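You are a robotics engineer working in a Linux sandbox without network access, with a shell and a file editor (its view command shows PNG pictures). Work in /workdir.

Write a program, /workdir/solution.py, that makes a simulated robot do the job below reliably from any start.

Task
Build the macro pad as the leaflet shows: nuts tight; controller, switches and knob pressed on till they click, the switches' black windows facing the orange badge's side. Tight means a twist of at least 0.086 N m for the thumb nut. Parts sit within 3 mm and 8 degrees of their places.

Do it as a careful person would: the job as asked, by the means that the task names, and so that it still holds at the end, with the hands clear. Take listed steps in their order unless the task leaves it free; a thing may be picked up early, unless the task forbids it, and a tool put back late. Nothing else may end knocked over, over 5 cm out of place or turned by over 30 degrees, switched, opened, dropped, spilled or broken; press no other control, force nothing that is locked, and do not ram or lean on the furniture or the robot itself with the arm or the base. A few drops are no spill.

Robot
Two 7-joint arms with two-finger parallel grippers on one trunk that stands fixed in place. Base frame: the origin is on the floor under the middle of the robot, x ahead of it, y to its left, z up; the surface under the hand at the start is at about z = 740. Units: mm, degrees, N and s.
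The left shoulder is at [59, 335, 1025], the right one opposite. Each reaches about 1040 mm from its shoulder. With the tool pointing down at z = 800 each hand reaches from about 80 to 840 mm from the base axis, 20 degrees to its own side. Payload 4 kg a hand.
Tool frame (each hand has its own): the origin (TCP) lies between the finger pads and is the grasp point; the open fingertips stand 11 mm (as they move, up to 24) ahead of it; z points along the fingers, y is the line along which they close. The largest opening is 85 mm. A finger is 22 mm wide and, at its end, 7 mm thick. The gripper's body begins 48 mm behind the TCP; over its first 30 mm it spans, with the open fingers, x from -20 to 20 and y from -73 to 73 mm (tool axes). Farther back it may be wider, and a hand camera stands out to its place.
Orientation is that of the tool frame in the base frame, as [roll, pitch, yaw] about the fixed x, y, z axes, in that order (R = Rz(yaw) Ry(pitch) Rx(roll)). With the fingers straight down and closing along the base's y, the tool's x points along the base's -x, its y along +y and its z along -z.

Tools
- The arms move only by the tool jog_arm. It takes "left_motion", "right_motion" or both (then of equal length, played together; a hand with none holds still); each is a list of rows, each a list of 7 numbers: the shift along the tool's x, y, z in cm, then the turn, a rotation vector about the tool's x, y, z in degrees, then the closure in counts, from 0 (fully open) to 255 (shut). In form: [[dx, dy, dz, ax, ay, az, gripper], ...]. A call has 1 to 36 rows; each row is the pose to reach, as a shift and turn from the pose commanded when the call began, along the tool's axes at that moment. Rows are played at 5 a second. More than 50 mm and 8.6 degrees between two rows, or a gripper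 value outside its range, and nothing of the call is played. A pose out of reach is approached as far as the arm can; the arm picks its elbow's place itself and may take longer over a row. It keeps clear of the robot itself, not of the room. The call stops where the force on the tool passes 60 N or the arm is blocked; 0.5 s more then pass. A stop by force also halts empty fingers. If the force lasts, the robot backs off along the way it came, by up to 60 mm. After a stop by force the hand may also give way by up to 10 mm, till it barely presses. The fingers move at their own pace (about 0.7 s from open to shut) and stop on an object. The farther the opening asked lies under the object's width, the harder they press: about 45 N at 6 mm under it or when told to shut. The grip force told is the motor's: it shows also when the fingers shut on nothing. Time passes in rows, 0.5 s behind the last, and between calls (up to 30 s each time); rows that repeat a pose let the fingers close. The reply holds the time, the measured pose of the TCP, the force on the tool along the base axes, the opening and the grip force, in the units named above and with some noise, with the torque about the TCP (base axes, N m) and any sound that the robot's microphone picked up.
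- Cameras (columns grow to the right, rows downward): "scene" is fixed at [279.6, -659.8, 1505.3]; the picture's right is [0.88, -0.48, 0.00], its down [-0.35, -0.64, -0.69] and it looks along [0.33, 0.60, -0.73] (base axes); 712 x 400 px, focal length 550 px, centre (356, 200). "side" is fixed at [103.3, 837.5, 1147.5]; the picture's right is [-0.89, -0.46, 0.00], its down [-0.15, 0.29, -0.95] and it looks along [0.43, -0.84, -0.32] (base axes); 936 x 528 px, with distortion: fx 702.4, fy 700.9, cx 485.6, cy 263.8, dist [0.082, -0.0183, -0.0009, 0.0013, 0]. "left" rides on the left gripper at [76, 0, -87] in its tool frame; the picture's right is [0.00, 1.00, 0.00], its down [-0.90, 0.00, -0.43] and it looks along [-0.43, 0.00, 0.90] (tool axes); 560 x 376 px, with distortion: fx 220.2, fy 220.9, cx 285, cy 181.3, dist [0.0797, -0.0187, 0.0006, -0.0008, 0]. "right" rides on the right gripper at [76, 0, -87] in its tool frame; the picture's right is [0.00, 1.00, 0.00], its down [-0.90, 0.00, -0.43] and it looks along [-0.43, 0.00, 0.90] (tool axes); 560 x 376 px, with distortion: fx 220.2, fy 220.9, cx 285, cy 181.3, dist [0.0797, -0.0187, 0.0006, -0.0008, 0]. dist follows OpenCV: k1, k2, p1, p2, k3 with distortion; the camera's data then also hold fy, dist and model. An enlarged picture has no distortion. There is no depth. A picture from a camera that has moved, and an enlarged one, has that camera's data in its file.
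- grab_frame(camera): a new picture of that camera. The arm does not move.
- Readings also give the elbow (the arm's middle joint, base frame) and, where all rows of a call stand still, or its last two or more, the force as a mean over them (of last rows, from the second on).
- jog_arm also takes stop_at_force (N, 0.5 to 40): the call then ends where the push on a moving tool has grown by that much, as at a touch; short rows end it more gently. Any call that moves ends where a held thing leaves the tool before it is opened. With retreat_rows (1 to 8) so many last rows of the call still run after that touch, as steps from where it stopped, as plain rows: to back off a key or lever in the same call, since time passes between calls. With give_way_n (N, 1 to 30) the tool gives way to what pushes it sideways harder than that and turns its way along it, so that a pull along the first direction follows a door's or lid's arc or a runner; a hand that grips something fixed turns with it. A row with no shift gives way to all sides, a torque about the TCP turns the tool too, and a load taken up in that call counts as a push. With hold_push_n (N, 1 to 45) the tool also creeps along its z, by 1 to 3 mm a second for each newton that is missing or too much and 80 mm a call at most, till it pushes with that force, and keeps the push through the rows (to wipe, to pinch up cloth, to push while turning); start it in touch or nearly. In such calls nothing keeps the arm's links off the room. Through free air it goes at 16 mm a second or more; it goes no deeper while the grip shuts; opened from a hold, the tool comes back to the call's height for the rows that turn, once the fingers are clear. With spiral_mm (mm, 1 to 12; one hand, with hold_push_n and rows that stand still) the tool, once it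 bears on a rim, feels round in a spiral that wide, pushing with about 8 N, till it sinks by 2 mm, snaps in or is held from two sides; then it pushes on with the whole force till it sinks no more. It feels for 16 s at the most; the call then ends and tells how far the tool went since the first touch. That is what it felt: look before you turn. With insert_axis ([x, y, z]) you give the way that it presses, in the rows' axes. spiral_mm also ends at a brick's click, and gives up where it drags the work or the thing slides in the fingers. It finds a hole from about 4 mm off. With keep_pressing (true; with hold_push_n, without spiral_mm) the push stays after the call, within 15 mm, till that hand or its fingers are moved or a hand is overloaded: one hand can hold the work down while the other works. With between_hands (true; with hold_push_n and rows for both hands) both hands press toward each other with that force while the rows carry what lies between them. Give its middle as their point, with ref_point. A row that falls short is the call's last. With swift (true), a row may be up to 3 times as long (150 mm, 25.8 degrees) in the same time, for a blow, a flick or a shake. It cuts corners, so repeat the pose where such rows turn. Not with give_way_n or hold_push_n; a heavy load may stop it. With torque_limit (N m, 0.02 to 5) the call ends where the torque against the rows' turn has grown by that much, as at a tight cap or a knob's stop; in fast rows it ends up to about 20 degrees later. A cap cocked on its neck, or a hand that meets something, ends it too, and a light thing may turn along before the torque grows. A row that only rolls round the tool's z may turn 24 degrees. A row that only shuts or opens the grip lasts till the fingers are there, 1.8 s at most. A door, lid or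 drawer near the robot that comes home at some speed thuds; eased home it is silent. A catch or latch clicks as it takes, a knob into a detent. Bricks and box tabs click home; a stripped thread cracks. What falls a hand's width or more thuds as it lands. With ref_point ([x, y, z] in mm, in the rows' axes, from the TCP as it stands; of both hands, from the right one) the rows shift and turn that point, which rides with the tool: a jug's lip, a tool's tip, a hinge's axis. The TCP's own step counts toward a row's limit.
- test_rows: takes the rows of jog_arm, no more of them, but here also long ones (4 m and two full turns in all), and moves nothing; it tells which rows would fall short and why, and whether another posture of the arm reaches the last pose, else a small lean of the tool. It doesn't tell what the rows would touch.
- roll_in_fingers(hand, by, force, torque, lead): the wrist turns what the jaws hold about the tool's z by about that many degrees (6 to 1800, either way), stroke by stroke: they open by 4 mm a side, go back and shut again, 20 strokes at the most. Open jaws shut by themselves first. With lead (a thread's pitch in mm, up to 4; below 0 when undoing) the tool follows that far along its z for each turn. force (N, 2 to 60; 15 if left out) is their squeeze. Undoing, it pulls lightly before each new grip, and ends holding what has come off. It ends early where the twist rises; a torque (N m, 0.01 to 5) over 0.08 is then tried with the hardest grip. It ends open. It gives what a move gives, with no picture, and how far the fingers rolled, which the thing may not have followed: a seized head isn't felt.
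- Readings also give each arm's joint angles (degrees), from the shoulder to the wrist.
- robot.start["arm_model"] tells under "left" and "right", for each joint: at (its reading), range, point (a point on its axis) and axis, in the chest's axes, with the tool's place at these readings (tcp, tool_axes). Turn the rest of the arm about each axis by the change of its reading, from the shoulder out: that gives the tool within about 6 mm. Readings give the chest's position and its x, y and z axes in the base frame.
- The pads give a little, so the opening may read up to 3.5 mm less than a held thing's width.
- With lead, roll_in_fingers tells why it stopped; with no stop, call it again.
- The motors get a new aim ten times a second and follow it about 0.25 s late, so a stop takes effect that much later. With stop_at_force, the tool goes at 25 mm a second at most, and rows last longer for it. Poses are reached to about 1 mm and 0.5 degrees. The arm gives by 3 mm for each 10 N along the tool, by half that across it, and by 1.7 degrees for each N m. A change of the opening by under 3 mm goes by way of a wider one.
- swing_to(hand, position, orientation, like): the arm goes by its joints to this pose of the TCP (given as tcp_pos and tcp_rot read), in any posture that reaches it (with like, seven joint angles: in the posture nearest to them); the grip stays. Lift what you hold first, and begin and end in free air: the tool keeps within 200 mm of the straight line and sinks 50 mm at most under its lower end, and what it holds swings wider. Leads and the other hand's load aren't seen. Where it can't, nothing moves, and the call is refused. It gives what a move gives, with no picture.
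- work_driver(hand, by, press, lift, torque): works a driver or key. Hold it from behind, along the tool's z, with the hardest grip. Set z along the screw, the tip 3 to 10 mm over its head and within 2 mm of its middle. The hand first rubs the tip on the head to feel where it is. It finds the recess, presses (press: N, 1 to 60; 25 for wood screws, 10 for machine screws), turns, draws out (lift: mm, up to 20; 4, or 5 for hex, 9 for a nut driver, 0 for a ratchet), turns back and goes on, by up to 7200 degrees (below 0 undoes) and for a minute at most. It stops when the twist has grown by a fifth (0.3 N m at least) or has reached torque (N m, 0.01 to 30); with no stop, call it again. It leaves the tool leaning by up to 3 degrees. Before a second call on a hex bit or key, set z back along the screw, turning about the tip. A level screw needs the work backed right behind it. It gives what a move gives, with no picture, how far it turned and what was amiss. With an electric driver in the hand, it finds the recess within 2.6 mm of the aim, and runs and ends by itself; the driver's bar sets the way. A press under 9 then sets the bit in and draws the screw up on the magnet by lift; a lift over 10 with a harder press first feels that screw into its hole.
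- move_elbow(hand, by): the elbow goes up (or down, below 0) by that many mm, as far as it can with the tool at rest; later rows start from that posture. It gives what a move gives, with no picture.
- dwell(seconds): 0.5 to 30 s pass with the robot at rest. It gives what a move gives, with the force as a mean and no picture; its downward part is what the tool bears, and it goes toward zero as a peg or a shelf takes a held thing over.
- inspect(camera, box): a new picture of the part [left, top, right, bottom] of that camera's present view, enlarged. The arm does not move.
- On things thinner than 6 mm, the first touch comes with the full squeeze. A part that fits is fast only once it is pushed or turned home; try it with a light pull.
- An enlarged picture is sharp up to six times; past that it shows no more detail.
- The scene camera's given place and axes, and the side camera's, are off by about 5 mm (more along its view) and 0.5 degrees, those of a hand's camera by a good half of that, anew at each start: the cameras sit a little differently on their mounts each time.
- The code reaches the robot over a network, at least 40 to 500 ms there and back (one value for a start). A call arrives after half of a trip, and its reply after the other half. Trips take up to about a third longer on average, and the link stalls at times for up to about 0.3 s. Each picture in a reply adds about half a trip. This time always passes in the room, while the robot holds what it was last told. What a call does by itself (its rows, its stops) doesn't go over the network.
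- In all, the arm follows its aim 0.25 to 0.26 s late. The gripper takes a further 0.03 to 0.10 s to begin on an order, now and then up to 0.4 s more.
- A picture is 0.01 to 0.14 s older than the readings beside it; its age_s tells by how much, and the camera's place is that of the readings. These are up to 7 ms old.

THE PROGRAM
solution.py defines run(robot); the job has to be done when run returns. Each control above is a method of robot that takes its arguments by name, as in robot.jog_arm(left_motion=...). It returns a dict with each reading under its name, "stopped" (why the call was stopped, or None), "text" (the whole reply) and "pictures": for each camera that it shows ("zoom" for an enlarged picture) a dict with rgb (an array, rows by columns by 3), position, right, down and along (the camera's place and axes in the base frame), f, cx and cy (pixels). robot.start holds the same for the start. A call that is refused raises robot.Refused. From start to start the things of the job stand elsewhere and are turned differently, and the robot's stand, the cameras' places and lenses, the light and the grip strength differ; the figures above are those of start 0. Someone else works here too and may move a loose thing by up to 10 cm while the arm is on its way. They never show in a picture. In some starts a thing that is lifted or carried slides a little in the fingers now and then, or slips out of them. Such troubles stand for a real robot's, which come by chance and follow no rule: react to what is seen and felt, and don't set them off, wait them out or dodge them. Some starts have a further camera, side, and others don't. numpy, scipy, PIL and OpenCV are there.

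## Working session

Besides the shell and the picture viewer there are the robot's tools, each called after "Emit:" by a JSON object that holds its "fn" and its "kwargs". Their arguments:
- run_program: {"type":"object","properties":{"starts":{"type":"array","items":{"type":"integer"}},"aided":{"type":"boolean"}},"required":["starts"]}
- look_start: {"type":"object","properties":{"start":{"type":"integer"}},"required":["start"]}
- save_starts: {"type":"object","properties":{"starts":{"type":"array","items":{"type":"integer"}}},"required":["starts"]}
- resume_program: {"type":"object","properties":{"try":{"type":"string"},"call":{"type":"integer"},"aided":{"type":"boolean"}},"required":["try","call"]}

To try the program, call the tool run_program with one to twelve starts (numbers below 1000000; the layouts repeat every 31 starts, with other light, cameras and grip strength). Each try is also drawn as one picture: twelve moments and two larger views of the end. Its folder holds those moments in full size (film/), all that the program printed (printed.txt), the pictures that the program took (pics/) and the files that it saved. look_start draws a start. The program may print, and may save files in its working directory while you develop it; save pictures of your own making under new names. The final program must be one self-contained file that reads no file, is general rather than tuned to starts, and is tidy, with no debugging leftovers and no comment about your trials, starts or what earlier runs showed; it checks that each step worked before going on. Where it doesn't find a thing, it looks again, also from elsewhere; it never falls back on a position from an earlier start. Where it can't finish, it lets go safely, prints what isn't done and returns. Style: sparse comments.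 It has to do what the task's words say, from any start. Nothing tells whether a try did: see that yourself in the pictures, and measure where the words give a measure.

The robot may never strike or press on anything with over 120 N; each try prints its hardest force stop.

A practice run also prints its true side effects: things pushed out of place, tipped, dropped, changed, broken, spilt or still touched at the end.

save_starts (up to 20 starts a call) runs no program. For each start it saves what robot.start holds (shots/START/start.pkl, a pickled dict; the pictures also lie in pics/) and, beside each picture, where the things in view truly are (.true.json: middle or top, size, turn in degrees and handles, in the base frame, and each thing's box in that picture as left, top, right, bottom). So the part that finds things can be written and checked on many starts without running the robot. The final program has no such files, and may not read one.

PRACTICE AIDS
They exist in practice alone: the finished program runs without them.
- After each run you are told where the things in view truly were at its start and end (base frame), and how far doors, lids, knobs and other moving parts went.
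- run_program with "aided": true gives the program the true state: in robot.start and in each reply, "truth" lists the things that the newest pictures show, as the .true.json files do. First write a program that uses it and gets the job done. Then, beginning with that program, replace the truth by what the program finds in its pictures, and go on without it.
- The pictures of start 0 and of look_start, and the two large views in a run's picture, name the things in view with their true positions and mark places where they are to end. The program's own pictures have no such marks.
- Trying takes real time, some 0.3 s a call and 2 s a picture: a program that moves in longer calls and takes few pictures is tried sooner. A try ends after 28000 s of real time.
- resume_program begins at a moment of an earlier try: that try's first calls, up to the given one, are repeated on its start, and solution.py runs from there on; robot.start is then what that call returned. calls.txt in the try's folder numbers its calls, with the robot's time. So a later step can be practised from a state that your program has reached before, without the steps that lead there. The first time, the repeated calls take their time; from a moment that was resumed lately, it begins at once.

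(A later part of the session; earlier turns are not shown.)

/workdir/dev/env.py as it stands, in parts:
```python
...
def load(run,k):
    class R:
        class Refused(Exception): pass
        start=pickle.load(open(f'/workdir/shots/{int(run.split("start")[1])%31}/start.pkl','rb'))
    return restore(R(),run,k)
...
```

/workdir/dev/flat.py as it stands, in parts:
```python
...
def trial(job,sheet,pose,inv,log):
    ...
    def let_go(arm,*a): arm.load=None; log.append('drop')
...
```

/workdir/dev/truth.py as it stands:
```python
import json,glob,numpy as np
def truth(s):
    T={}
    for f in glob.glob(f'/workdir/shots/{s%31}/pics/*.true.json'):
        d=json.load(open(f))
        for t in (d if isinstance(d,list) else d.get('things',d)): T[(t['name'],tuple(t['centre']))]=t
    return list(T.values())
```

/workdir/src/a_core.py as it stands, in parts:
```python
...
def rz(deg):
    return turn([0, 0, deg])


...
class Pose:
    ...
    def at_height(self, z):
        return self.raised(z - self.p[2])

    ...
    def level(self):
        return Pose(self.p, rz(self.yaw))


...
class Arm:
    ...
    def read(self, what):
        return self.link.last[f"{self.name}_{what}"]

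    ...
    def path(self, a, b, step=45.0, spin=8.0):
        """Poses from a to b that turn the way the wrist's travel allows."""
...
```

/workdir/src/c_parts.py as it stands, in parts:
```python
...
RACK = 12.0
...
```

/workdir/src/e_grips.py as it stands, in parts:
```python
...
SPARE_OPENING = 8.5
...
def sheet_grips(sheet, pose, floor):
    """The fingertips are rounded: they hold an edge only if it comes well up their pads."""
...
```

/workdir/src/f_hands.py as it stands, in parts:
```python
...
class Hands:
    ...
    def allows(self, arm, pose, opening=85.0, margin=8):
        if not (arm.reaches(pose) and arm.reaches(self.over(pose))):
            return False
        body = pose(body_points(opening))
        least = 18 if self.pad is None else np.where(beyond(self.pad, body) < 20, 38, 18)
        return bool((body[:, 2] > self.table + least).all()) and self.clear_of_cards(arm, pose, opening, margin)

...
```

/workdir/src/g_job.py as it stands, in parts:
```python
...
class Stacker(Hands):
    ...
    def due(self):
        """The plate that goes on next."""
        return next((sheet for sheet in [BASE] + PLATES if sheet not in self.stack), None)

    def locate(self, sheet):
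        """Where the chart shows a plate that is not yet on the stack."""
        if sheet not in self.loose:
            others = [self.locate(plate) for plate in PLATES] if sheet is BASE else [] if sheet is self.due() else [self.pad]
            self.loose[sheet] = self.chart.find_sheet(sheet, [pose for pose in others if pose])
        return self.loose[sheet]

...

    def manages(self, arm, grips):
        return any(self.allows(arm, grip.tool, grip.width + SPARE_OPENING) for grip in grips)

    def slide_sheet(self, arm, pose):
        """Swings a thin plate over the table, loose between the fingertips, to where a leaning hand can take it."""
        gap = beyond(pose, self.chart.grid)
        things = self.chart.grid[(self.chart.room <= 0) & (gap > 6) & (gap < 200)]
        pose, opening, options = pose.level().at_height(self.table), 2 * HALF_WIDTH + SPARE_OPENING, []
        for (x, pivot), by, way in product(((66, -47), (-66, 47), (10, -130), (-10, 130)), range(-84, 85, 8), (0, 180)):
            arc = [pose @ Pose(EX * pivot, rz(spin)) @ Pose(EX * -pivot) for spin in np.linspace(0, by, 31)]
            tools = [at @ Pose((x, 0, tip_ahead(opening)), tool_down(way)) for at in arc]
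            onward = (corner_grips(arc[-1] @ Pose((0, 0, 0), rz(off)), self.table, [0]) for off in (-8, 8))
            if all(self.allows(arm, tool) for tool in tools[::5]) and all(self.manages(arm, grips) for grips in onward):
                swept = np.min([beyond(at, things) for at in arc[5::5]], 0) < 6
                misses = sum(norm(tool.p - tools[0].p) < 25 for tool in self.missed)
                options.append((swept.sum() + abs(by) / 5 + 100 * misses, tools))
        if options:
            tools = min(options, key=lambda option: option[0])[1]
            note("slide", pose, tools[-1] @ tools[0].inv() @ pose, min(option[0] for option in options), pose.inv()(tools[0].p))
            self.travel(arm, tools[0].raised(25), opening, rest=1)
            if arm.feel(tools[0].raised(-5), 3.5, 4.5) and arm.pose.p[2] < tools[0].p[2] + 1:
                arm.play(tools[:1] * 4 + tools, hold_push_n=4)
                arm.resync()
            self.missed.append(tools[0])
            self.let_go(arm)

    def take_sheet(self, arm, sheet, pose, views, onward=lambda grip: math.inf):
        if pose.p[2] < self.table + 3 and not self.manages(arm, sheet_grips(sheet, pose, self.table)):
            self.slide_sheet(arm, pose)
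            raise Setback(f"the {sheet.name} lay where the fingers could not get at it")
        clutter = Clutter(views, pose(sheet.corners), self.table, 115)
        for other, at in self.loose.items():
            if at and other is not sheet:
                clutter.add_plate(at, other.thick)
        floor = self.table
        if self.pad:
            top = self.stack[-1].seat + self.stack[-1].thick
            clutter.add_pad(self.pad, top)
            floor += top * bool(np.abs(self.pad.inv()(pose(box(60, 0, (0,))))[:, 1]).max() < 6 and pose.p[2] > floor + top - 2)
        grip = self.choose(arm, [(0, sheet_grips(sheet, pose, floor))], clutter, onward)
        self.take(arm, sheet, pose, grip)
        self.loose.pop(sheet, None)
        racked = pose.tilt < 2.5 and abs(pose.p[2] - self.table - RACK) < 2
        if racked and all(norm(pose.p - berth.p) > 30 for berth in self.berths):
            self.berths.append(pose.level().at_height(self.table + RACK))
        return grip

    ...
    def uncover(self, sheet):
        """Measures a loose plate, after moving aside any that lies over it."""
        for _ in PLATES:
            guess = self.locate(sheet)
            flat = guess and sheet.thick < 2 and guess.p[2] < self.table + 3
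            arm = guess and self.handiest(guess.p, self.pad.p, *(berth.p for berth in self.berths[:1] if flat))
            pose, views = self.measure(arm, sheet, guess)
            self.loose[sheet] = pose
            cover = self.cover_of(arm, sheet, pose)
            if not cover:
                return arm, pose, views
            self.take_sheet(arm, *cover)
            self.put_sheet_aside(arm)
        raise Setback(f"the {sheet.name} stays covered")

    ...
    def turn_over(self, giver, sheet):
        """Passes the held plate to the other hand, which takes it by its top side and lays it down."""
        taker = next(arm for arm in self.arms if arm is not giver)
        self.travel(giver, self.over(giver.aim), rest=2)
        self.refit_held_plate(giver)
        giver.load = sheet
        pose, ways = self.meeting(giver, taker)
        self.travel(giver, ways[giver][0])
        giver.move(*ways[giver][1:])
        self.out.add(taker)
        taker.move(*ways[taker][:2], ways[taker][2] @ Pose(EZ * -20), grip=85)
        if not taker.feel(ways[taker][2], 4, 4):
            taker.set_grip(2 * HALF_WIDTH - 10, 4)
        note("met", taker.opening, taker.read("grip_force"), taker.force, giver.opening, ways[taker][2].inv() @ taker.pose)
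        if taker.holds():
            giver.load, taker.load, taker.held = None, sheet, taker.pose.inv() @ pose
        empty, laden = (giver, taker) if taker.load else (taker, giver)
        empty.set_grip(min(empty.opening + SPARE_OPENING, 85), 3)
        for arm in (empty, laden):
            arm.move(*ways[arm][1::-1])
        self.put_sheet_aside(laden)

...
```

```bash
cd /workdir && cat src/f_hands.py && cat src/e_grips.py && cat dev/flat.py
```

```text
# ---------------------------------------------------------------- moving about the table

WORKPLACE = 490.0
SURVEY_SHIFTS = [(0, 0), (0, 0), (25, 20), (-20, 10), (40, 35)]


class Hands:
    """Both arms over the table: only one is out at a time."""

    def __init__(self, robot):
        self.link = Link(robot)
        self.arms = [Arm(self.link, "left"), Arm(self.link, "right")]
        self.table = 740.0
        self.out = set(self.arms)
        self.chart = self.pad = None
        self.missed = []
        self.surveys = 0

    def park(self, arm):
        """Takes the hand to its resting place, and the joints back to their usual posture."""
        home = Pose(arm.shoulder + vec(300, 110 * arm.side, 0), tool_down(20 * arm.side)).at_height(self.table + 190)
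        if not arm.tangled():
            self.go(arm, home)
        if arm.tangled():
            for _ in range(math.ceil((home.p[2] - arm.pose.p[2]) / 45)):
                arm.play([arm.aim.raised(45)])
            arm.swing_to(home)
        self.out.discard(arm)

    def clear_of_cards(self, arm, pose, opening, margin=8):
        points = [finger_points(opening)[:30], body_points(opening)] + ([arm.held(arm.load.corners)] if arm.load else [])
        points = pose(np.vstack(points))
        heights = np.maximum(points[:, 2] - self.table, 0)
        return self.chart is None or bool((self.chart.card_height(points, margin) < heights).all())

    def allows(self, arm, pose, opening=85.0, margin=8):
        if not (arm.reaches(pose) and arm.reaches(self.over(pose))):
            return False
        body = pose(body_points(opening))
        least = 18 if self.pad is None else np.where(beyond(self.pad, body) < 20, 38, 18)
        return bool((body[:, 2] > self.table + least).all()) and self.clear_of_cards(arm, pose, opening, margin)

    def over(self, pose):
        return pose.at_height(max(pose.p[2], self.table + 88))

    @staticmethod
    def effort(arm, pose, start=None):
        """About how many seconds the way there takes."""
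        start = start or arm.aim
        return max(norm(pose.p - start.p) / 45, abs(arm.twist(pose) - arm.twist(start)) / 8) / 5

    def go(self, arm, goal, grip=None, rest=0):
        """Goes up, across and down; round the cards where they are in the way."""
        way = [goal]
        if norm((goal.p - arm.aim.p)[:2]) > 8 or norm(rotvec(goal.R @ arm.aim.R.T)) > 10:
            begin, end = self.over(arm.aim), self.over(goal)
            way = [begin, end, goal]
            if not all(self.clear_of_cards(arm, q, arm.grip) for q in arm.path(begin, end)[:-1]):
                way[1:1] = [q.moved(EX * min(0, 620 - q.p[0])) for q in (begin, end)]
            way = [q for q, before in zip(way, [arm.aim] + way) if norm(q.p - before.p) > 1.5 or norm(q.R - before.R) > 0.02]
        arm.move(*way[:-1], goal, grip=grip, rest=rest)

    def travel(self, arm, goal, grip=None, rest=0):
        for other in self.arms:
            if arm.tangled() if other is arm else other in self.out:
                self.park(other)
        self.out = {arm}
        self.go(arm, goal, grip, rest)

    def cheapest(self, arm, options, opening=85.0):
        """The allowed pose with the least cost among (cost, pose) pairs, or None."""
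        return next((pose for _, pose in sorted(options, key=lambda option: option[0]) if self.allows(arm, pose, opening)), None)

    def peek(self, arm, point, zoom, unlike=None, turned=0):
        """A close picture of the point: from above, or else from another angle than a given picture."""
        options = []
        for by, lean, x in product(range(0, 360, 20), (0, 10, 20, 32), (76, 50, 25, 0, -25)):
            R = tool_down(split_tool(arm.aim.R)[0] + by, lean)
            pose = Pose(point - R @ vec(x, 0, 78 + lean), R)
            sight = point - pose(CAM_AT)
            miss = angle(sight, -EZ)
            if unlike:
                miss = abs(angle(sight, point - unlike.pos) - 32) + max(miss - 42, 0)
            options.append((miss / 6 + abs(wrap(by - turned)) / 40 + lean / 20, pose))
        pose = self.cheapest(arm, options)
        if pose is None:
            raise Setback(f"the {arm.name} camera cannot get a view of {point.round()}")
        self.travel(arm, pose, 85, rest=2)
        return arm.look(point, zoom)

    def works_at(self, arm, point):
        """Whether the hand can stand upright at this point, with its wrist free to turn."""
        tool = Pose(point, tool_down(bearing(point - arm.shoulder) + arm.side * 150)).at_height(self.table + 30)
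        return arm.reaches(tool, 5) and arm.reaches(self.over(tool))

    def handiest(self, *points):
        """The arm that gets to these points most easily."""
        def strain(arm):
            far = max(norm((point - arm.shoulder)[:2]) for point in points)
            awkward = sum(not self.works_at(arm, point) for point in points)
            return max(far, 640, 4 * far - 2100) + 100 * awkward - 25 * (self.out == {arm}) - 0.05 * arm.side * points[0][1]
        return min(self.arms, key=strain)

    def survey(self):
        """Both hands sweep the table with their cameras, from somewhat other places each time."""
        for arm in sorted(self.arms, key=lambda arm: arm not in self.out):
            self.park(arm)
        self.out = set(self.arms)
        dx, dy = SURVEY_SHIFTS[self.surveys % len(SURVEY_SHIFTS)]
        self.surveys += 1
        rows, outer, inner, views = ((400 - dx, 0), (590 - dx, 0), (715 - dx / 2, 18)), 340 - dy, 110 + dy, []
        for (x, lean), ys in [(row, (outer, -inner)) for row in rows] + [(row, (inner, -outer)) for row in rows[::-1]]:
            goals = [Pose((x, y, self.table + 210), tool_down(0, lean)) for y in ys]
            paths = [arm.path(arm.aim, goal) for arm, goal in zip(self.arms, goals)]
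            n = max(map(len, paths)) + 2
            reply = self.link.do("jog_arm", **{f"{arm.name}_motion": arm.rows((path + path[-1:] * n)[:n], [85] * n)
                                               for arm, path in zip(self.arms, paths)})
            for arm, goal in zip(self.arms, goals):
                arm.aim, arm.grip = goal, 85.0
                if reply["stopped"] or "short by" in reply["text"]:
                    arm.resync()
                views.append(arm.look(None, 1.77))
        for arm in self.arms if self.chart is None else ():
            own = [view for view in views if view.hand == arm.name]
            arm.white = white_gains(own)
            for view in own:
                view.balance(arm.white)
        self.chart = Chart(self.table, views)

    def bare_spot(self, near, room, arms, avoid=(), span=np.zeros(3)):
        """The spot nearest to a point with that much bare table round it (and round a line of that half span), and its cost."""
        grid = self.chart.grid[::3, ::3]
        lack = 0
        for points in (grid + span * t for t in ((-1, -0.5, 0, 0.5, 1) if span.any() else (0,))):
            lack += np.maximum(room - self.chart.room[self.chart.cell(points)], 0) + np.maximum(370 - points[..., 0], 0)
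            for arm in arms:
                lack += np.maximum(np.abs(np.linalg.norm((points - arm.shoulder)[..., :2], axis=-1) - 510) - 130, 0)
            for point, distance in avoid:
                lack += np.maximum(distance - np.linalg.norm((points - point)[..., :2], axis=-1), 0)
        cost = np.linalg.norm((grid - near)[..., :2], axis=-1) + 40 * lack
        return vec(*grid[np.unravel_index(cost.argmin(), cost.shape)][:2], self.table), float(cost.min())

    def calibrate(self, arm):
        """Touches the table at a bare spot, then works out how the camera sits from the table's grain."""
        avoid = [(tool.p, 70) for tool in self.missed]
        spot = self.bare_spot(vec(440, 100 * arm.side, 0), 60, [arm], avoid)[0]
        ahead = bearing(spot - arm.shoulder)
        start = Pose(spot + EZ * 50, tool_down(ahead + arm.side * 10))
        self.missed.append(start)
        self.travel(arm, start, grip=0)
        if not arm.feel(start.raised(-45), 3, 4) or abs(arm.pose.p[2] - tip_ahead(0) - self.table) > 3 * len(self.missed):
            raise Setback("the table is not where it should be")
        self.table = arm.pose.p[2] - tip_ahead(0)
        spot = vec(*spot[:2], self.table)
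        arm.move(arm.aim.raised(50))
        views = []
        for yaw, lean, at in [(10, 0, (0, 0, 70)), (10, 0, (85, 35, 70)), (100, 0, (30, -35, 70)),
                              (190, 18, (10, 0, 85)), (190, 0, (0, 0, 70)), (190, 0, (80, 0, 120))]:
            R = tool_down(ahead + arm.side * yaw, lean)
            arm.move(Pose(spot - R @ at, R), grip=85, rest=2)
            views.append(arm.look(spot, 2))
        mount = solve_mount(views, spot, self.table)
        note("table", self.table, "mount", mount)
        if mount is None:
            raise Setback("the table's grain did not show the camera's place")
        arm.mount, self.missed = mount, []
        for view in self.chart.views:
            if view.hand == arm.name:
                view.mount(mount)
        self.chart = Chart(self.table, self.chart.views)

    def choose(self, arm, kinds, clutter, onward):
        """The grip that costs least, counting crowding, earlier misses and the way on from a final grip.

        Each kind of grips comes with the least that any of them can cost."""
        best, least = None, math.inf
        for lowest, grips in kinds:
            for grip in sorted(grips, key=lambda grip: grip.cost) if lowest < least else ():
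                opening = grip.width + SPARE_OPENING
                if grip.cost >= least:
                    break
                misses = [(norm(tool.p - grip.tool.p), abs(tool.R[:, 1] @ grip.tool.R[:, 1]) > 0.95) for tool in self.missed]
                cost = grip.cost + self.effort(arm, grip.tool) + 20 * sum(ramp(-away, -28, -6) for away, alike in misses if alike)
                cost += (80 + 150 * sum(away < 45 for away, _ in misses)) * clutter.cost(grip.tool(finger_points(opening)))
                if cost < least and self.allows(arm, grip.tool, opening, 0):
                    cost += 100 * (not self.clear_of_cards(arm, grip.tool, opening)) + (onward(grip) if grip.final else 0)
                    if cost < least:
                        best, least = grip, cost
        if best is None:
            raise Setback(f"the {arm.name} hand has no way to take hold")
        note("grip", arm.name, "final" if best.final else "moving", "cost", float(best.cost), float(least), "lean", lean_of(best.tool), "at", best.point, "crowd", clutter.cost(best.tool(finger_points(best.width + SPARE_OPENING))))
        return best

    def take(self, arm, thing, pose, grip):
        tool, opening = grip.tool, grip.width + SPARE_OPENING
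        back = unit(EZ - tool.R[:, 1] * tool.R[2, 1])
        self.missed.append(tool)
        self.travel(arm, tool.moved(back * 27), opening, rest=1)
        met = arm.feel(tool.moved(-4 * back * grip.grounded), 3.5, 4.5)
        if not met and not grip.grounded:
            arm.settle(tool, 0.6 if grip.final and thing in SHAPES else 1.0, 3, tool.R[:, 1])
        short = float((arm.pose.p - tool.p) @ back)
        rough = thing in SHAPES and not grip.final
        blocked = short > (3.5 if rough else 2.5)
        if not blocked:
            arm.set_grip(np.clip(grip.width - 10, 0, 4) if rough else grip.width - grip.squeeze, 3)
        note("took", met, short, "opening", arm.opening, "force", arm.read("grip_force"), "off", tool.inv()(arm.pose.p))
        if blocked or not arm.holds() or abs(arm.opening - grip.width) > (12 if rough else 1.6 if thing in SHAPES else 3.5):
            arm.set_grip(opening)
            arm.move(arm.aim.moved(back * 27))
            raise Setback(f"the fingers did not get the {thing.name}")
        arm.load, arm.held = thing, arm.pose.inv() @ pose
        if grip.final or thing in SHAPES:
            arm.held = squeezed(arm.held, grip.point, thing in (NUT, KNOB))
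        arm.move(arm.aim.moved(back * 14), step=7)
        if not arm.holds():
            raise Setback(f"the {thing.name} slipped out of the fingers")
        self.missed.pop()

    @staticmethod
    def let_go(arm, by=SPARE_OPENING):
        arm.load = None
        arm.set_grip(min(arm.opening + by, 85), 2)
        arm.move(arm.aim.moved(unit(EZ - arm.aim.R[:, 1] * arm.aim.R[2, 1]) * 16), step=8)

    def set_down(self, arm, tool, above):
        self.travel(arm, tool.raised(above))
        arm.feel(tool.raised(-6), 2.5, 4.5)
        note("set down", float(arm.pose.p[2] - tool.p[2]), "lean", lean_of(tool), "opening", arm.opening)
        self.let_go(arm)


# ---------------------------------------------------------------- ways to take hold

# A final grip is one from which the part can be mounted; point is the part's own point between the fingers.
# In a grounded one the fingertips rest on the table.
Grip = namedtuple("Grip", "cost tool point width final grounded squeeze", defaults=[False, 10])
LEANS = np.arange(-52, 39, 3)
UPWARD = np.array([tool_down(0, lean)[2] for lean in LEANS])
FINGER_ENDS = np.array([(-10.5, 0, 23.5), (10.5, 0, 23.5)])
SPARE_OPENING = 8.5


def finger_points(opening):
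    tip = tip_ahead(opening)
    return np.array([(x, s * (opening / 2 + y), tip - back) for back in (0, 6, 14) for y in (1, 4, 7.5)
                     for x in (-11, -5.5, 0, 5.5, 11) for s in (-1, 1)])


def body_points(opening):
    return np.vstack([box(19, opening / 2 + 31, (tip_ahead(opening) - 42, -55)), box(37, 37, (-85,)), box((70, 99), 15, (-85,)),
                      box((-58, -40), 30, (-85, -130)), box((60, 85), 45, (-145, -175)), drum((55, -190), (65, -300), sides=8)])


def reach_down(R, point, width, floor):
    """The tool's pose with its fingertips at the point, held back to clear the floor, and by how much."""
    lowest = point[2] - 11 * abs(R[2, 0]) - (width / 2 + 7) * abs(R[2, 1])
    back = max(floor - lowest, 0) / max(-R[2, 2], 0.2)
    return Pose(point - R[:, 2] * (tip_ahead(width) + back), R), back


def release_costs(shape, held):
    """For each of the tool's leans, how bad it is to let the held part go there: by its tilt and by its drop."""
    tilts = np.degrees(np.arccos(np.clip(UPWARD @ held.R[:, 2], -1, 1)))
    drops = (UPWARD @ held(shape.corners).T).min(1) - (UPWARD @ FINGER_ENDS.T).min(1)
    return np.interp(tilts, *shape.hold.tumble) + 3 * np.maximum(drops, 0) + 0.02 * np.abs(LEANS)


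def final_grips(shape, pose, floor):
    hold = shape.hold
    for way in range(0, 360, 15 if shape.round else 180) if pose.tilt < 42 else ():
        tool, back = reach_down(pose.R @ tool_down(hold.closing + way), pose(hold.tips), hold.width, floor + 0.5)
        if back < 0.8:
            yield Grip(0.0, tool, vec(*hold.tips), hold.width, True, squeeze=hold.squeeze)


def moving_grips(shape, pose, floor):
    """Grips across a level axis, about which the part can be turned upright."""
    hold, up = shape.hold, pose.R[:, 2]
    if not shape.round:
        axes = zip(pose.R.T, hold.spans)
    elif 12 < pose.tilt < 168:
        axes = [(unit(np.cross(up, EZ)), hold.width)]
    else:
        axes = [(rz(yaw)[0], hold.width) for yaw in range(0, 180, 30)]
    pitches, rolls = (-52, -42, -30, -20, -12, 0, 12, 20, 30, 38), (0, 9, -9, 18, -18)
    for (axis, width), sign, pitch, roll in product(axes, (1, -1), pitches, rolls):
        y = sign * axis
        z = unit(y * y[2] - EZ)
        R = np.c_[np.cross(y, z), y, z] @ turn([roll, -pitch, 0])
        for bite, aside in product((2.5, -1.0) if pose.tilt < 12 else (2.5,), (0, 6, -6)):
            tool, back = reach_down(R, pose(hold.waist) + R @ vec(aside, 0, bite), width, floor + 1)
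            if back < bite + 2.5 and abs(R[2, 1]) < 0.55:
                cost = 30 + 0.4 * abs(roll) + 0.04 * abs(pitch) + back - bite + 1.5 * abs(aside)
                yield Grip(cost + release_costs(shape, tool.inv() @ pose).min(), tool, vec(*hold.waist), width, False)


def rough_grips(shape, pose, floor):
    """Grips at any turn and lean, to get a part out of a tight place."""
    corners, middle = pose(shape.corners), pose(shape.middle)
    for yaw, pitch, roll in product(range(0, 360, 15), (0, 15, -15, 28, -28, 38, -42), (0, 12, -12, 24, -24)):
        R = tool_down(yaw) @ turn([roll, -pitch, 0])
        low, high = np.sort(corners @ R[:, 1])[[0, -1]]
        for aside in (0, 6, -6):
            tool, back = reach_down(R, middle + R @ vec(aside, (low + high) / 2 - middle @ R[:, 1], 4), high - low, floor + 1)
            if back < 7.5:
                cost = 60 + 2 * (high - low) + abs(aside) + 0.2 * abs(pitch) + 0.6 * abs(roll) + 2 * back
                yield Grip(cost, tool, shape.middle, high - low, False)


def sheet_grips(sheet, pose, floor):
    """The fingertips are rounded: they hold an edge only if it comes well up their pads."""
    pitches, rolls = (0, 6, -6, 12, -12, 18, -18, 25, -25), (0, 4, -4, 8, -8)
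    for (tips, closing, width, top), way, pitch, roll in product(sheet.handles, (0, 180), pitches, rolls):
        R = pose.R @ tool_down(closing + way) @ turn([roll, pitch, 0])
        deeper = width / 2 * abs(math.sin(math.radians(roll)))
        tool, back = reach_down(R, pose(tips) + R[:, 2] * deeper, width, floor)
        bite = top - tips[2] - back
        if bite + 11 * abs(math.tan(math.radians(pitch))) > 3:
            cost = abs(tips[0]) * (0.012 * sheet.thick + 0.06) + 0.25 * abs(pitch) + 1.5 * abs(roll) + 8 * max(3.4 - bite, 0)
            yield Grip(cost + 30, tool, tips, width, False, back > 0)
            if sheet is not BASE and not closing and not roll and abs(pitch) < 7 and abs(tips[0]) < 50:
                yield Grip(cost, tool, tips, width, True, back > 0)
    if sheet.thick < 4 and pose.p[2] < floor + 5:
        yield from corner_grips(pose, floor)


def corner_grips(pose, floor, places=(0, 9, -9)):
    """With the hand leaning far over, the corners of the pads catch a thin plate that lies flat."""
    kinds = (-52, 12, True), (-52, 42, False), (-40, 52, False), (38, 56, False)
    for (lean, cost, final), way, x in product(kinds, (0, 180), places):
        point, corner = vec(x, 0, 0), vec(math.copysign(11, lean), 0, tip_ahead(2 * HALF_WIDTH))
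        tool = Pose(pose(point).clip((-np.inf, -np.inf, floor)), pose.R @ tool_down(way, lean)) @ Pose(-corner)
        yield Grip(cost + abs(x), tool, point, 2 * HALF_WIDTH, final, grounded=True, squeeze=3)


def squeezed(held, point, is_round):
    """A part's pose in the tool once the fingers have centred it and turned it flat to their pads."""
    if is_round:
        axis = unit(EY - held.R[:, 2] * held.R[1, 2])
    else:
        k = np.abs(held.R[1]).argmax()
        axis = held.R[:, k] * np.sign(held.R[1, k])
    R = swing(axis, EY) @ held.R
    return Pose(held(point) * vec(1, 0, 1) - R @ point, R)
exec(open('/workdir/dev/env.py').read())
import collections
note=lambda *a:None
RUNS=['032_start0','034_start32','036_start2','031_start3','032_start4','037_start5','033_start6','036_start7','033_start8','031_start9','036_start41','030_start11','036_start12','034_start44','033_start14','033_start15']
def trial(job,sheet,pose,inv,log):
    st={'pose':pose,'inv':inv}
    job.loose={**job._loose,sheet:pose}; job.missed=[]; job.berths=list(job._berths); job.chart.room=job._room
    job.measure=lambda arm,sh,guess:((log.append(arm.name[0]) or job.view_along(arm,sh,st['pose'])) and st['pose'],[])
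    def travel(arm,goal,grip=None,rest=0): job.out={arm}; arm.aim=goal; put(arm,goal)
    def put(arm,q):
        job.link.last={**job.link.last,arm.name+'_tcp_pos':q.p,arm.name+'_tcp_rot':Rotation.from_matrix(q.R).as_euler('xyz',degrees=True),arm.name+'_joint angles':[0,30,0,90,0,70,175-arm.twist(Pose(q.p,q.R))]}
    job.travel=travel; job.cover_of=lambda *a:None
    for a in job.arms:
        a.load=None; a.look=lambda *a:1; put(a,a.aim)
        a.move=(lambda a:lambda *g,**k:(setattr(a,'aim',g[-1]),put(a,g[-1])))(a)
        a.feel=(lambda a:lambda g,*k:a.move(g) and False)(a); a.set_grip=lambda *a:None; a.holds=lambda:True; a.resync=lambda:None
    def slide(arm,pose):
        t0=time.time(); f=arm.feel; arm.feel=lambda g,*k:arm.move(g) or True
        def play(poses,**k): by=rotvec(poses[-1].R@arm.aim.R.T)[2]; st['pose']=poses[-1]@arm.aim.inv()@st['pose']; arm.move(poses[-1]); log.append(f"slid{st['pose'].p[0]:.0f},{st['pose'].p[1]:.0f},{st['pose'].yaw:.0f}({time.time()-t0:.0f}s)")
        arm.play=play; Stacker.slide_sheet(job,arm,pose); arm.feel=f
    job.slide_sheet=slide
    job.refit_held_plate=lambda a:None
    def take(arm,thing,pose,grip):
        travel(arm,grip.tool); arm.load,arm.held=thing,grip.tool.inv()@pose; job.link.last[arm.name+'_opening']=grip.width
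        log.append(('F' if grip.final else 'm')+str(round(lean_of(grip.tool))))
    job.take=take
    def set_down(arm,tool,above):
        travel(arm,tool); st['pose']=tool@arm.held; arm.load=None; log.append('rack' if st['pose'].p[2]>745 else f"@{st['pose'].p[0]:.0f},{st['pose'].p[1]:.0f}")
    job.set_down=set_down
    def let_go(arm,*a): arm.load=None; log.append('drop')
    job.let_go=let_go
    def turn_over(giver,sh):
        Stacker.turn_over(job,giver,sh); st['inv']=False; log.append('turned')
    job.turn_over=turn_over
    sheet.inverted=lambda *a:st['inv']
    job.lower_plate=lambda arm,sh:True; job.seat_plate=lambda *a:True
    travel(job.arms[0],job.arms[0].aim)
    for k in range(12):
        try:
            if k: job.free_hands(); job.out=set(job.arms); job.chart.room=job._room; job.loose={**job._loose,sheet:st['pose']}; job.chart.occupy(st['pose'])
            job.lay_plate(sheet); return k
        except Setback as e: log.append('!'+str(e)[4:22])
    return None
rng=np.random.default_rng(1); N=int(sys.argv[2]); inv=len(sys.argv)>3
for step in map(int,sys.argv[1]):
    tally=collections.Counter()
    for run in RUNS:
        try: job=load(run,step)
        except Exception as e: print(run,'skip'); continue
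        sheet=job.due(); at=job.loose.get(sheet) or job.locate(sheet)
        for p in PLATES[step-3:]: job.locate(p)
        job._loose=dict(job.loose); job._room=job.chart.room
        job._berths=job.berths+([at.level().at_height(job.table+RACK)] if at.tilt<2.5 and at.p[2]>748 and at.p[0]<780 else [])
        for _ in range(N):
            while True:
                t=rng.uniform(.2,1.15); pose=Pose((at.p*(1-t)+job.pad.p*t)+rng.normal(0,30,3),rz(rng.uniform(0,360) if rng.random()<.5 else job.pad.yaw+rng.normal(0,15))).at_height(job.table)
                pts=pose(level_grid((0,0),0,4,47,15).reshape(-1,3))
                if beyond(job.pad,pts).min()>3 and (job.chart.card_height(pts)<=0).all(): break
            log=[]; k=trial(job,sheet,pose,inv,log); moves=sum(x[0] in 'Fm' for x in log)
            tally['fail' if k is None else moves]+=1; tally['slides']+=sum(x.startswith('slid') for x in log)
            if k is None or moves>3 or k>1: print(run,sheet.name,k,'pad',job.pad.p[:2].round(),round(job.pad.yaw),'at',pose.p[:2].round(),round(pose.yaw),' '.join(log)[:150])
    print('==',sheet.name,dict(tally))
```

```bash
cd /workdir && cp -r src /tmp/src_before && python3 - <<'E'
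import sys
sys.path.insert(0,'/workdir/dev'); from ed import *
rep('g_job','''    def manages(self, arm, grips):
        return any(self.allows(arm, grip.tool, grip.width + SPARE_OPENING) for grip in grips)

    def slide_sheet(self, arm, pose):
        """Swings a thin plate over the table, loose between the fingertips, to where a leaning hand can take it."""
''','''    def manage(self, arms, grips):
        return any(self.allows(arm, grip.tool, grip.width + SPARE_OPENING) for grip in grips for arm in arms)

    def stranded(self, arm, sheet, pose):
        """Whether the plate lies flat on the table where this hand cannot take it."""
        return pose.p[2] < self.table + 3 and not self.manage([arm], sheet_grips(sheet, pose, self.table))

    def slide_sheet(self, arm, pose):
        """Swings a thin plate over the table, loose between the fingertips, to where a leaning hand can take it."""
''')
rep('g_job','''all(self.manages(arm, grips) for grips in onward)''','''all(self.manage(self.arms, grips) for grips in onward)''')
rep('g_job','''            self.missed.append(tools[0])
            self.let_go(arm)
''','''            self.missed.append(tools[0])
            self.let_go(arm)
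        return bool(options)
''')
rep('g_job','''        if pose.p[2] < self.table + 3 and not self.manages(arm, sheet_grips(sheet, pose, self.table)):
            self.slide_sheet(arm, pose)
''','''        if self.stranded(arm, sheet, pose):
            if not self.slide_sheet(arm, pose):
                self.slide_sheet(self.other(arm), pose)
''')
rep('g_job','''            if not cover:
                return arm, pose, views
''','''            if not cover:
                if self.stranded(arm, sheet, pose) and not self.stranded(self.other(arm), sheet, pose):
                    arm = self.other(arm)
                return arm, pose, views
''')
rep('g_job','''        taker = next(arm for arm in self.arms if arm is not giver)
''','''        taker = self.other(giver)
''')
rep('f_hands','''    def park(self, arm):
''','''    def other(self, arm):
        return self.arms[arm is self.arms[0]]

    def park(self, arm):
''')
E
sed -i 's/arm.play=play; Stacker.slide_sheet(job,arm,pose); arm.feel=f/arm.play=play; r=Stacker.slide_sheet(job,arm,pose); arm.feel=f; return r/' dev/flat.py
cat > /tmp/one.py <<'E'
import sys
sys.argv=['x','','0']
exec(open('/workdir/dev/flat.py').read())
job=load('033_start14',7)
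sheet=job.due(); at=job.loose.get(sheet) or job.locate(sheet)
job._loose=dict(job.loose); job._room=job.chart.room
job._berths=job.berths+([at.level().at_height(job.table+RACK)] if at.tilt<2.5 and at.p[2]>748 and at.p[0]<780 else [])
print(job.pad)
for p,y in [((351,213),-170),((340,230),170),((320,260),90),((300,200),45),((395,219),-174),((330,300),0),((280,330),20)]:
    pose=Pose((*p,job.table),rz(y)); log=[]; t=time.time(); k=trial(job,sheet,pose,False,log); print(p,y,k,' '.join(log)[:200],round(time.time()-t))
E
timeout 500 python3 /tmp/one.py
```

```text
<[402.57 146.45 739.9 ] tilt 0.0 yaw -175.7>
(351, 213) -170 1 l slid342,234,-142(1s) drop !switch plate lay w r F0 1
(340, 230) 170 1 l slid355,272,150(1s) drop !switch plate lay w r F0 1
(320, 260) 90 0 l m38 rack l F0 0
(300, 200) 45 1 l slid287,209,65(1s) drop !switch plate lay w r F0 1
(395, 219) -174 1 l slid387,240,-146(0s) drop !switch plate lay w l F6 1
(330, 300) 0 0 l m38 rack l F0 0
(280, 330) 20 0 l m38 rack l F0 0
```

```bash
cd /workdir && sed -i "s/st\['pose'\]=poses\[-1\]@arm.aim.inv()@st\['pose'\];/st['pose']=(poses[-1]@arm.aim.inv()@st['pose']).at_height(job.table);/" dev/flat.py && timeout 200 python3 /tmp/one.py && timeout 350 python3 dev/flat.py 7 6
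```

```text
<[402.57 146.45 739.9 ] tilt 0.0 yaw -175.7>
(351, 213) -170 1 l slid342,234,-142(1s) drop !switch plate lay w l m40 rack l F0 2
(340, 230) 170 1 l slid355,272,150(1s) drop !switch plate lay w l m40 rack l F0 2
(320, 260) 90 0 l m38 rack l F0 0
(300, 200) 45 1 l slid287,209,65(1s) drop !switch plate lay w l m38 rack l F0 2
(395, 219) -174 1 l slid387,240,-146(0s) drop !switch plate lay w l m38 rack l F0 1
(330, 300) 0 0 l m38 rack l F0 0
(280, 330) 20 0 l m38 rack l F0 0
034_start32 switch plate 1 pad [540.  87.] -178 at [737. 260.] 172 l slid738,215,-168(1s) drop !switch plate lay w l m40 @440,-62 l m52 @434,-278 l m52 rack l F0
034_start32 switch plate 0 pad [540.  87.] -178 at [702. 276.] -152 l m40 @440,-62 l m52 @434,-278 l m52 rack l F0
031_start3 skip
036_start7 switch plate 2 pad [410. 112.] 61 at [567. 202.] -30 l slid562,195,-34(1s) drop !switch plate lay w l slid551,183,-54(1s) drop !switch plate lay w l m38 rack l F0
033_start8 switch plate 0 pad [467.  23.] 179 at [654. 259.] -170 l m40 @446,-134 l m40 @446,148 l m40 @440,-410 l m38 rack l F0
033_start8 switch plate 0 pad [467.  23.] 179 at [614. 268.] -158 l m40 @452,-134 l m52 @434,-404 l m38 rack l F0
031_start9 skip
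034_start44 skip
== switch plate {2: 72, 'slides': 31, 3: 2, 4: 3, 5: 1}
```

```bash
cd /workdir && timeout 550 python3 dev/mock.py 5 13 2>&1 | grep -i "result\|error"
```

```text
RESULT 5 time 1093.8000000000025 bad 0
RESULT 13 time 1117.400000000003 bad 0
```

```bash
cd /workdir && python3 dev/final.py && wc -l solution.py && python3 -c "import ast;ast.parse(open('solution.py').read())" && grep -n "note\|truth\|open(\|pickle\|checkpoint" solution.py | head; mkdir -p keep && cp solution.py keep/final_042.py
```

```text
unused ['run'] attrs set()
undefined {'trouble', 'refusal'}
2432 lines; over 130: 0 over 140: 0 max 130
2432 solution.py
```

Emit:
{"fn": "run_program", "kwargs": {"starts": [16,17,18,19]}}

```text
start 16: the program ran to its end; ended at 1483 s after 750 calls; force stops 0; side effects: none; picture: runs/042_start16/film.png
truly, at the start (base frame, mm): steel base middle [650.0, 77.0, 754.0], turned -1.0 degrees; bottom frame middle [645.0, 357.0, 754.0], turned -91.0 degrees; pad circuit board middle [560.0, 358.0, 762.0], turned -91.0 degrees; spacer frame middle [475.0, 360.0, 754.0], turned -91.0 degrees; switch plate middle [730.0, 355.0, 753.0], turned -91.0 degrees; thumb nut middle [491.0, 27.0, 745.0], turned 89.0 degrees; thumb nut middle [639.0, -206.0, 745.0], turned 62.0 degrees; thumb nut middle [718.0, -35.0, 745.0], turned 61.0 degrees; thumb nut middle [733.0, -304.0, 745.0], turned 36.0 degrees; plug-in controller middle [641.0, -260.0, 746.0], turned 15.0 degrees; pad switch middle [699.0, -124.0, 751.0], turned 52.0 degrees; pad switch middle [527.0, -15.0, 747.0], turned -100.0 degrees; pad switch middle [793.0, 153.0, 747.0], turned -21.0 degrees; pad switch middle [545.0, -166.0, 755.0], turned 58.0 degrees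; pad switch middle [451.0, 146.0, 747.0], turned 65.0 degrees; pad switch middle [764.0, -93.0, 751.0], turned -17.0 degrees
truly, at the end (base frame, mm): steel base middle [412.0, 15.0, 754.0], turned 58.0 degrees; bottom frame middle [412.0, 15.0, 752.0], turned 58.0 degrees; pad circuit board middle [412.0, 15.0, 765.0], turned 58.0 degrees; spacer frame middle [412.0, 15.0, 758.0], turned 58.0 degrees; switch plate middle [412.0, 15.0, 761.0], turned 58.0 degrees; thumb nut middle [353.0, -45.0, 767.0], turned 130.0 degrees; thumb nut middle [385.0, -65.0, 767.0], turned 102.0 degrees; thumb nut middle [468.0, 76.0, 767.0], turned 50.0 degrees; thumb nut middle [442.0, 92.0, 767.0], turned 95.0 degrees; plug-in controller middle [374.0, -33.0, 767.0], turned 58.0 degrees; pad switch middle [410.0, -6.0, 761.0], turned 59.0 degrees; pad switch middle [394.0, 4.0, 761.0], turned 59.0 degrees; pad switch middle [440.0, 43.0, 761.0], turned 59.0 degrees; pad switch middle [384.0, -12.0, 761.0], turned 58.0 degrees; pad switch middle [400.0, -22.0, 761.0], turned 59.0 degrees; pad switch middle [424.0, 53.0, 761.0], turned 58.0 degrees
The macro pad is built.

start 17: the program ran to its end; ended at 1467 s after 789 calls; force stops 0; side effects: none; picture: runs/042_start17/film.png
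truly, at the start (base frame, mm): steel base middle [449.0, -44.0, 754.0], turned -48.0 degrees; bottom frame middle [720.0, 193.0, 754.0], turned -90.0 degrees; pad circuit board middle [635.0, 192.0, 762.0], turned -90.0 degrees; spacer frame middle [550.0, 192.0, 754.0], turned -90.0 degrees; switch plate middle [805.0, 193.0, 753.0], turned -90.0 degrees; thumb nut middle [737.0, 62.0, 745.0], turned -165.0 degrees; thumb nut middle [555.0, -376.0, 745.0], turned 84.0 degrees; thumb nut middle [752.0, -201.0, 745.0], turned 35.0 degrees; thumb nut middle [681.0, 32.0, 745.0], turned 142.0 degrees; plug-in controller middle [333.0, -233.0, 746.0], turned 75.0 degrees; pad switch middle [692.0, -415.0, 747.0], turned 34.0 degrees; pad switch middle [702.0, -340.0, 751.0], turned 61.0 degrees; pad switch middle [530.0, -351.0, 748.0], turned -161.0 degrees; pad switch middle [574.0, -113.0, 747.0], turned 24.0 degrees; pad switch middle [673.0, -275.0, 751.0], turned 175.0 degrees; pad switch middle [607.0, 47.0, 747.0], turned 11.0 degrees
truly, at the end (base frame, mm): steel base middle [447.0, -41.0, 754.0], turned -50.0 degrees; bottom frame middle [447.0, -41.0, 752.0], turned -50.0 degrees; pad circuit board middle [447.0, -41.0, 765.0], turned -50.0 degrees; spacer frame middle [447.0, -41.0, 758.0], turned -50.0 degrees; switch plate middle [446.0, -41.0, 761.0], turned -50.0 degrees; thumb nut middle [380.0, 9.0, 767.0], turned -145.0 degrees; thumb nut middle [488.0, -114.0, 767.0], turned 8.0 degrees; thumb nut middle [511.0, -95.0, 767.0], turned -133.0 degrees; thumb nut middle [409.0, 34.0, 767.0], turned 139.0 degrees; plug-in controller middle [413.0, 10.0, 767.0], turned -50.0 degrees; pad switch middle [427.0, -32.0, 761.0], turned -50.0 degrees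; pad switch middle [439.0, -47.0, 761.0], turned -50.0 degrees; pad switch middle [451.0, -62.0, 761.0], turned -50.0 degrees; pad switch middle [441.0, -20.0, 761.0], turned -50.0 degrees; pad switch middle [478.0, -64.0, 761.0], turned -50.0 degrees; pad switch middle [415.0, -18.0, 761.0], turned -50.0 degrees
yellow switch 4: the yellow switch slipped out of the fingers
yellow switch 8: the fingers did not get the yellow switch
knob: the knob slipped out of the fingers
The macro pad is built.

start 18: the program ran to its end; ended at 2497 s after 1209 calls; force stops 0; side effects: none; picture: runs/042_start18/film.png
truly, at the start (base frame, mm): steel base middle [509.0, 139.0, 754.0], turned 147.0 degrees; bottom frame middle [611.0, 325.0, 754.0], turned -99.0 degrees; pad circuit board middle [527.0, 338.0, 762.0], turned -99.0 degrees; spacer frame middle [443.0, 351.0, 754.0], turned -99.0 degrees; switch plate middle [695.0, 312.0, 753.0], turned -99.0 degrees; thumb nut middle [591.0, 38.0, 745.0], turned 26.0 degrees; thumb nut middle [705.0, -112.0, 749.0], turned -74.0 degrees; thumb nut middle [682.0, -199.0, 749.0], turned 154.0 degrees; thumb nut middle [708.0, 100.0, 745.0], turned 119.0 degrees; plug-in controller middle [585.0, -191.0, 748.0], turned -138.0 degrees; pad switch middle [369.0, 73.0, 747.0], turned -129.0 degrees; pad switch middle [375.0, -85.0, 747.0], turned 84.0 degrees; pad switch middle [720.0, -268.0, 747.0], turned 141.0 degrees; pad switch middle [464.0, -34.0, 747.0], turned -93.0 degrees; pad switch middle [688.0, 49.0, 747.0], turned -23.0 degrees; pad switch middle [659.0, 95.0, 747.0], turned -100.0 degrees
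truly, at the end (base frame, mm): steel base middle [506.0, 141.0, 754.0], turned 146.0 degrees; bottom frame middle [507.0, 141.0, 752.0], turned 146.0 degrees; pad circuit board middle [507.0, 141.0, 765.0], turned 146.0 degrees; spacer frame middle [507.0, 141.0, 758.0], turned 146.0 degrees; switch plate middle [507.0, 141.0, 761.0], turned 146.0 degrees; thumb nut middle [564.0, 80.0, 767.0], turned 107.0 degrees; thumb nut middle [585.0, 111.0, 767.0], turned -122.0 degrees; thumb nut middle [430.0, 175.0, 767.0], turned 35.0 degrees; thumb nut middle [447.0, 200.0, 767.0], turned 143.0 degrees; plug-in controller middle [553.0, 101.0, 767.0], turned 146.0 degrees; pad switch middle [533.0, 112.0, 761.0], turned 146.0 degrees; pad switch middle [486.0, 144.0, 761.0], turned 146.0 degrees; pad switch middle [528.0, 138.0, 761.0], turned 146.0 degrees; pad switch middle [496.0, 159.0, 761.0], turned 146.0 degrees; pad switch middle [544.0, 127.0, 761.0], turned 146.0 degrees; pad switch middle [470.0, 154.0, 761.0], turned 146.0 degrees
thumb nut 4: the thumb nut slipped out of the fingers
thumb nut 4: no thumb nut is in sight
controller: the fingers did not get the controller
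green switch 2: the green switch slipped out of the fingers
green switch 2: the green switch slipped out of the fingers
green switch 2: the green switch slipped out of the fingers
yellow switch 2: the yellow switch slipped out of the fingers
yellow switch 2: the left hand did not get there: stopped in row 1 (left hand): the held thing left the tool; the commanded pose is now the measured one
The macro pad is built.

start 19: the program ran to its end; ended at 2909 s after 2237 calls; force stops 0; side effects: none; picture: runs/042_start19/film.png
truly, at the start (base frame, mm): steel base middle [678.0, -95.0, 754.0], turned -168.0 degrees; bottom frame middle [694.0, 244.0, 754.0], turned -86.0 degrees; pad circuit board middle [448.0, 151.0, 750.0], turned 109.0 degrees; spacer frame middle [524.0, 231.0, 754.0], turned -86.0 degrees; switch plate middle [779.0, 250.0, 753.0], turned -86.0 degrees; thumb nut middle [804.0, -322.0, 745.0], turned 65.0 degrees; thumb nut middle [812.0, -173.0, 745.0], turned -148.0 degrees; thumb nut middle [720.0, 8.0, 745.0], turned 25.0 degrees; thumb nut middle [632.0, -217.0, 745.0], turned -1.0 degrees; plug-in controller middle [675.0, 93.0, 746.0], turned 54.0 degrees; pad switch middle [557.0, 29.0, 747.0], turned -58.0 degrees; pad switch middle [606.0, -278.0, 755.0], turned 140.0 degrees; pad switch middle [724.0, -161.0, 748.0], turned -89.0 degrees; pad switch middle [564.0, -339.0, 755.0], turned 94.0 degrees; pad switch middle [437.0, -345.0, 747.0], turned 162.0 degrees; pad switch middle [526.0, -122.0, 747.0], turned -175.0 degrees
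truly, at the end (base frame, mm): steel base middle [404.0, -37.0, 754.0], turned 117.0 degrees; bottom frame middle [404.0, -38.0, 752.0], turned 117.0 degrees; pad circuit board middle [404.0, -38.0, 765.0], turned 117.0 degrees; spacer frame middle [404.0, -37.0, 758.0], turned 118.0 degrees; switch plate middle [552.0, -329.0, 753.0], turned 121.0 degrees; thumb nut middle [457.0, -362.0, 745.0], turned -30.0 degrees; thumb nut middle [812.0, -173.0, 745.0], turned -148.0 degrees; thumb nut middle [720.0, 8.0, 745.0], turned 25.0 degrees; thumb nut middle [447.0, -506.0, 745.0], turned 110.0 degrees; plug-in controller middle [675.0, 93.0, 746.0], turned 54.0 degrees; pad switch middle [557.0, 29.0, 747.0], turned -58.0 degrees; pad switch middle [606.0, -278.0, 755.0], turned 140.0 degrees; pad switch middle [724.0, -161.0, 748.0], turned -89.0 degrees; pad switch middle [557.0, -385.0, 748.0], turned -111.0 degrees; pad switch middle [456.0, -253.0, 748.0], turned 164.0 degrees; pad switch middle [526.0, -122.0, 747.0], turned -175.0 degrees
spacer frame: the spacer frame slipped out of the fingers
switch plate: the switch plate slipped out of the fingers
squaring of the stack: the switch plate is not where it was seen
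squaring of the stack: the switch plate is not where it was seen
squaring of the stack: the circuit board lies off under the switch plate
thumb nut 1: the thumb nut 1 did not go into its place
thumb nut 1: the thumb nut 1 did not go into its place
thumb nut 1: the thumb nut 1 did not go into its place
thumb nut 1: the thumb nut 1 did not go into its place
thumb nut 1: the thumb nut 1 did not go into its place
thumb nut 1: the thumb nut 1 did not go into its place
thumb nut 1: the thumb nut 1 did not go into its place
thumb nut 1: the thumb nut 1 did not go into its place
thumb nut 1: the thumb nut 1 did not go into its place
thumb nut 1: the thumb nut 1 did not go into its place
thumb nut 1: the thumb nut 1 did not go into its place
thumb nut 1: the thumb nut 1 did not go into its place
Not done: thumb nut 1, thumb nut 2, thumb nut 3, thumb nut 4, controller, green switch 1, green switch 2, yellow switch 1, yellow switch 2, yellow switch 3, yellow switch 4, yellow switch 5, yellow switch 6, yellow switch 7, yellow switch 8, knob, final check
```

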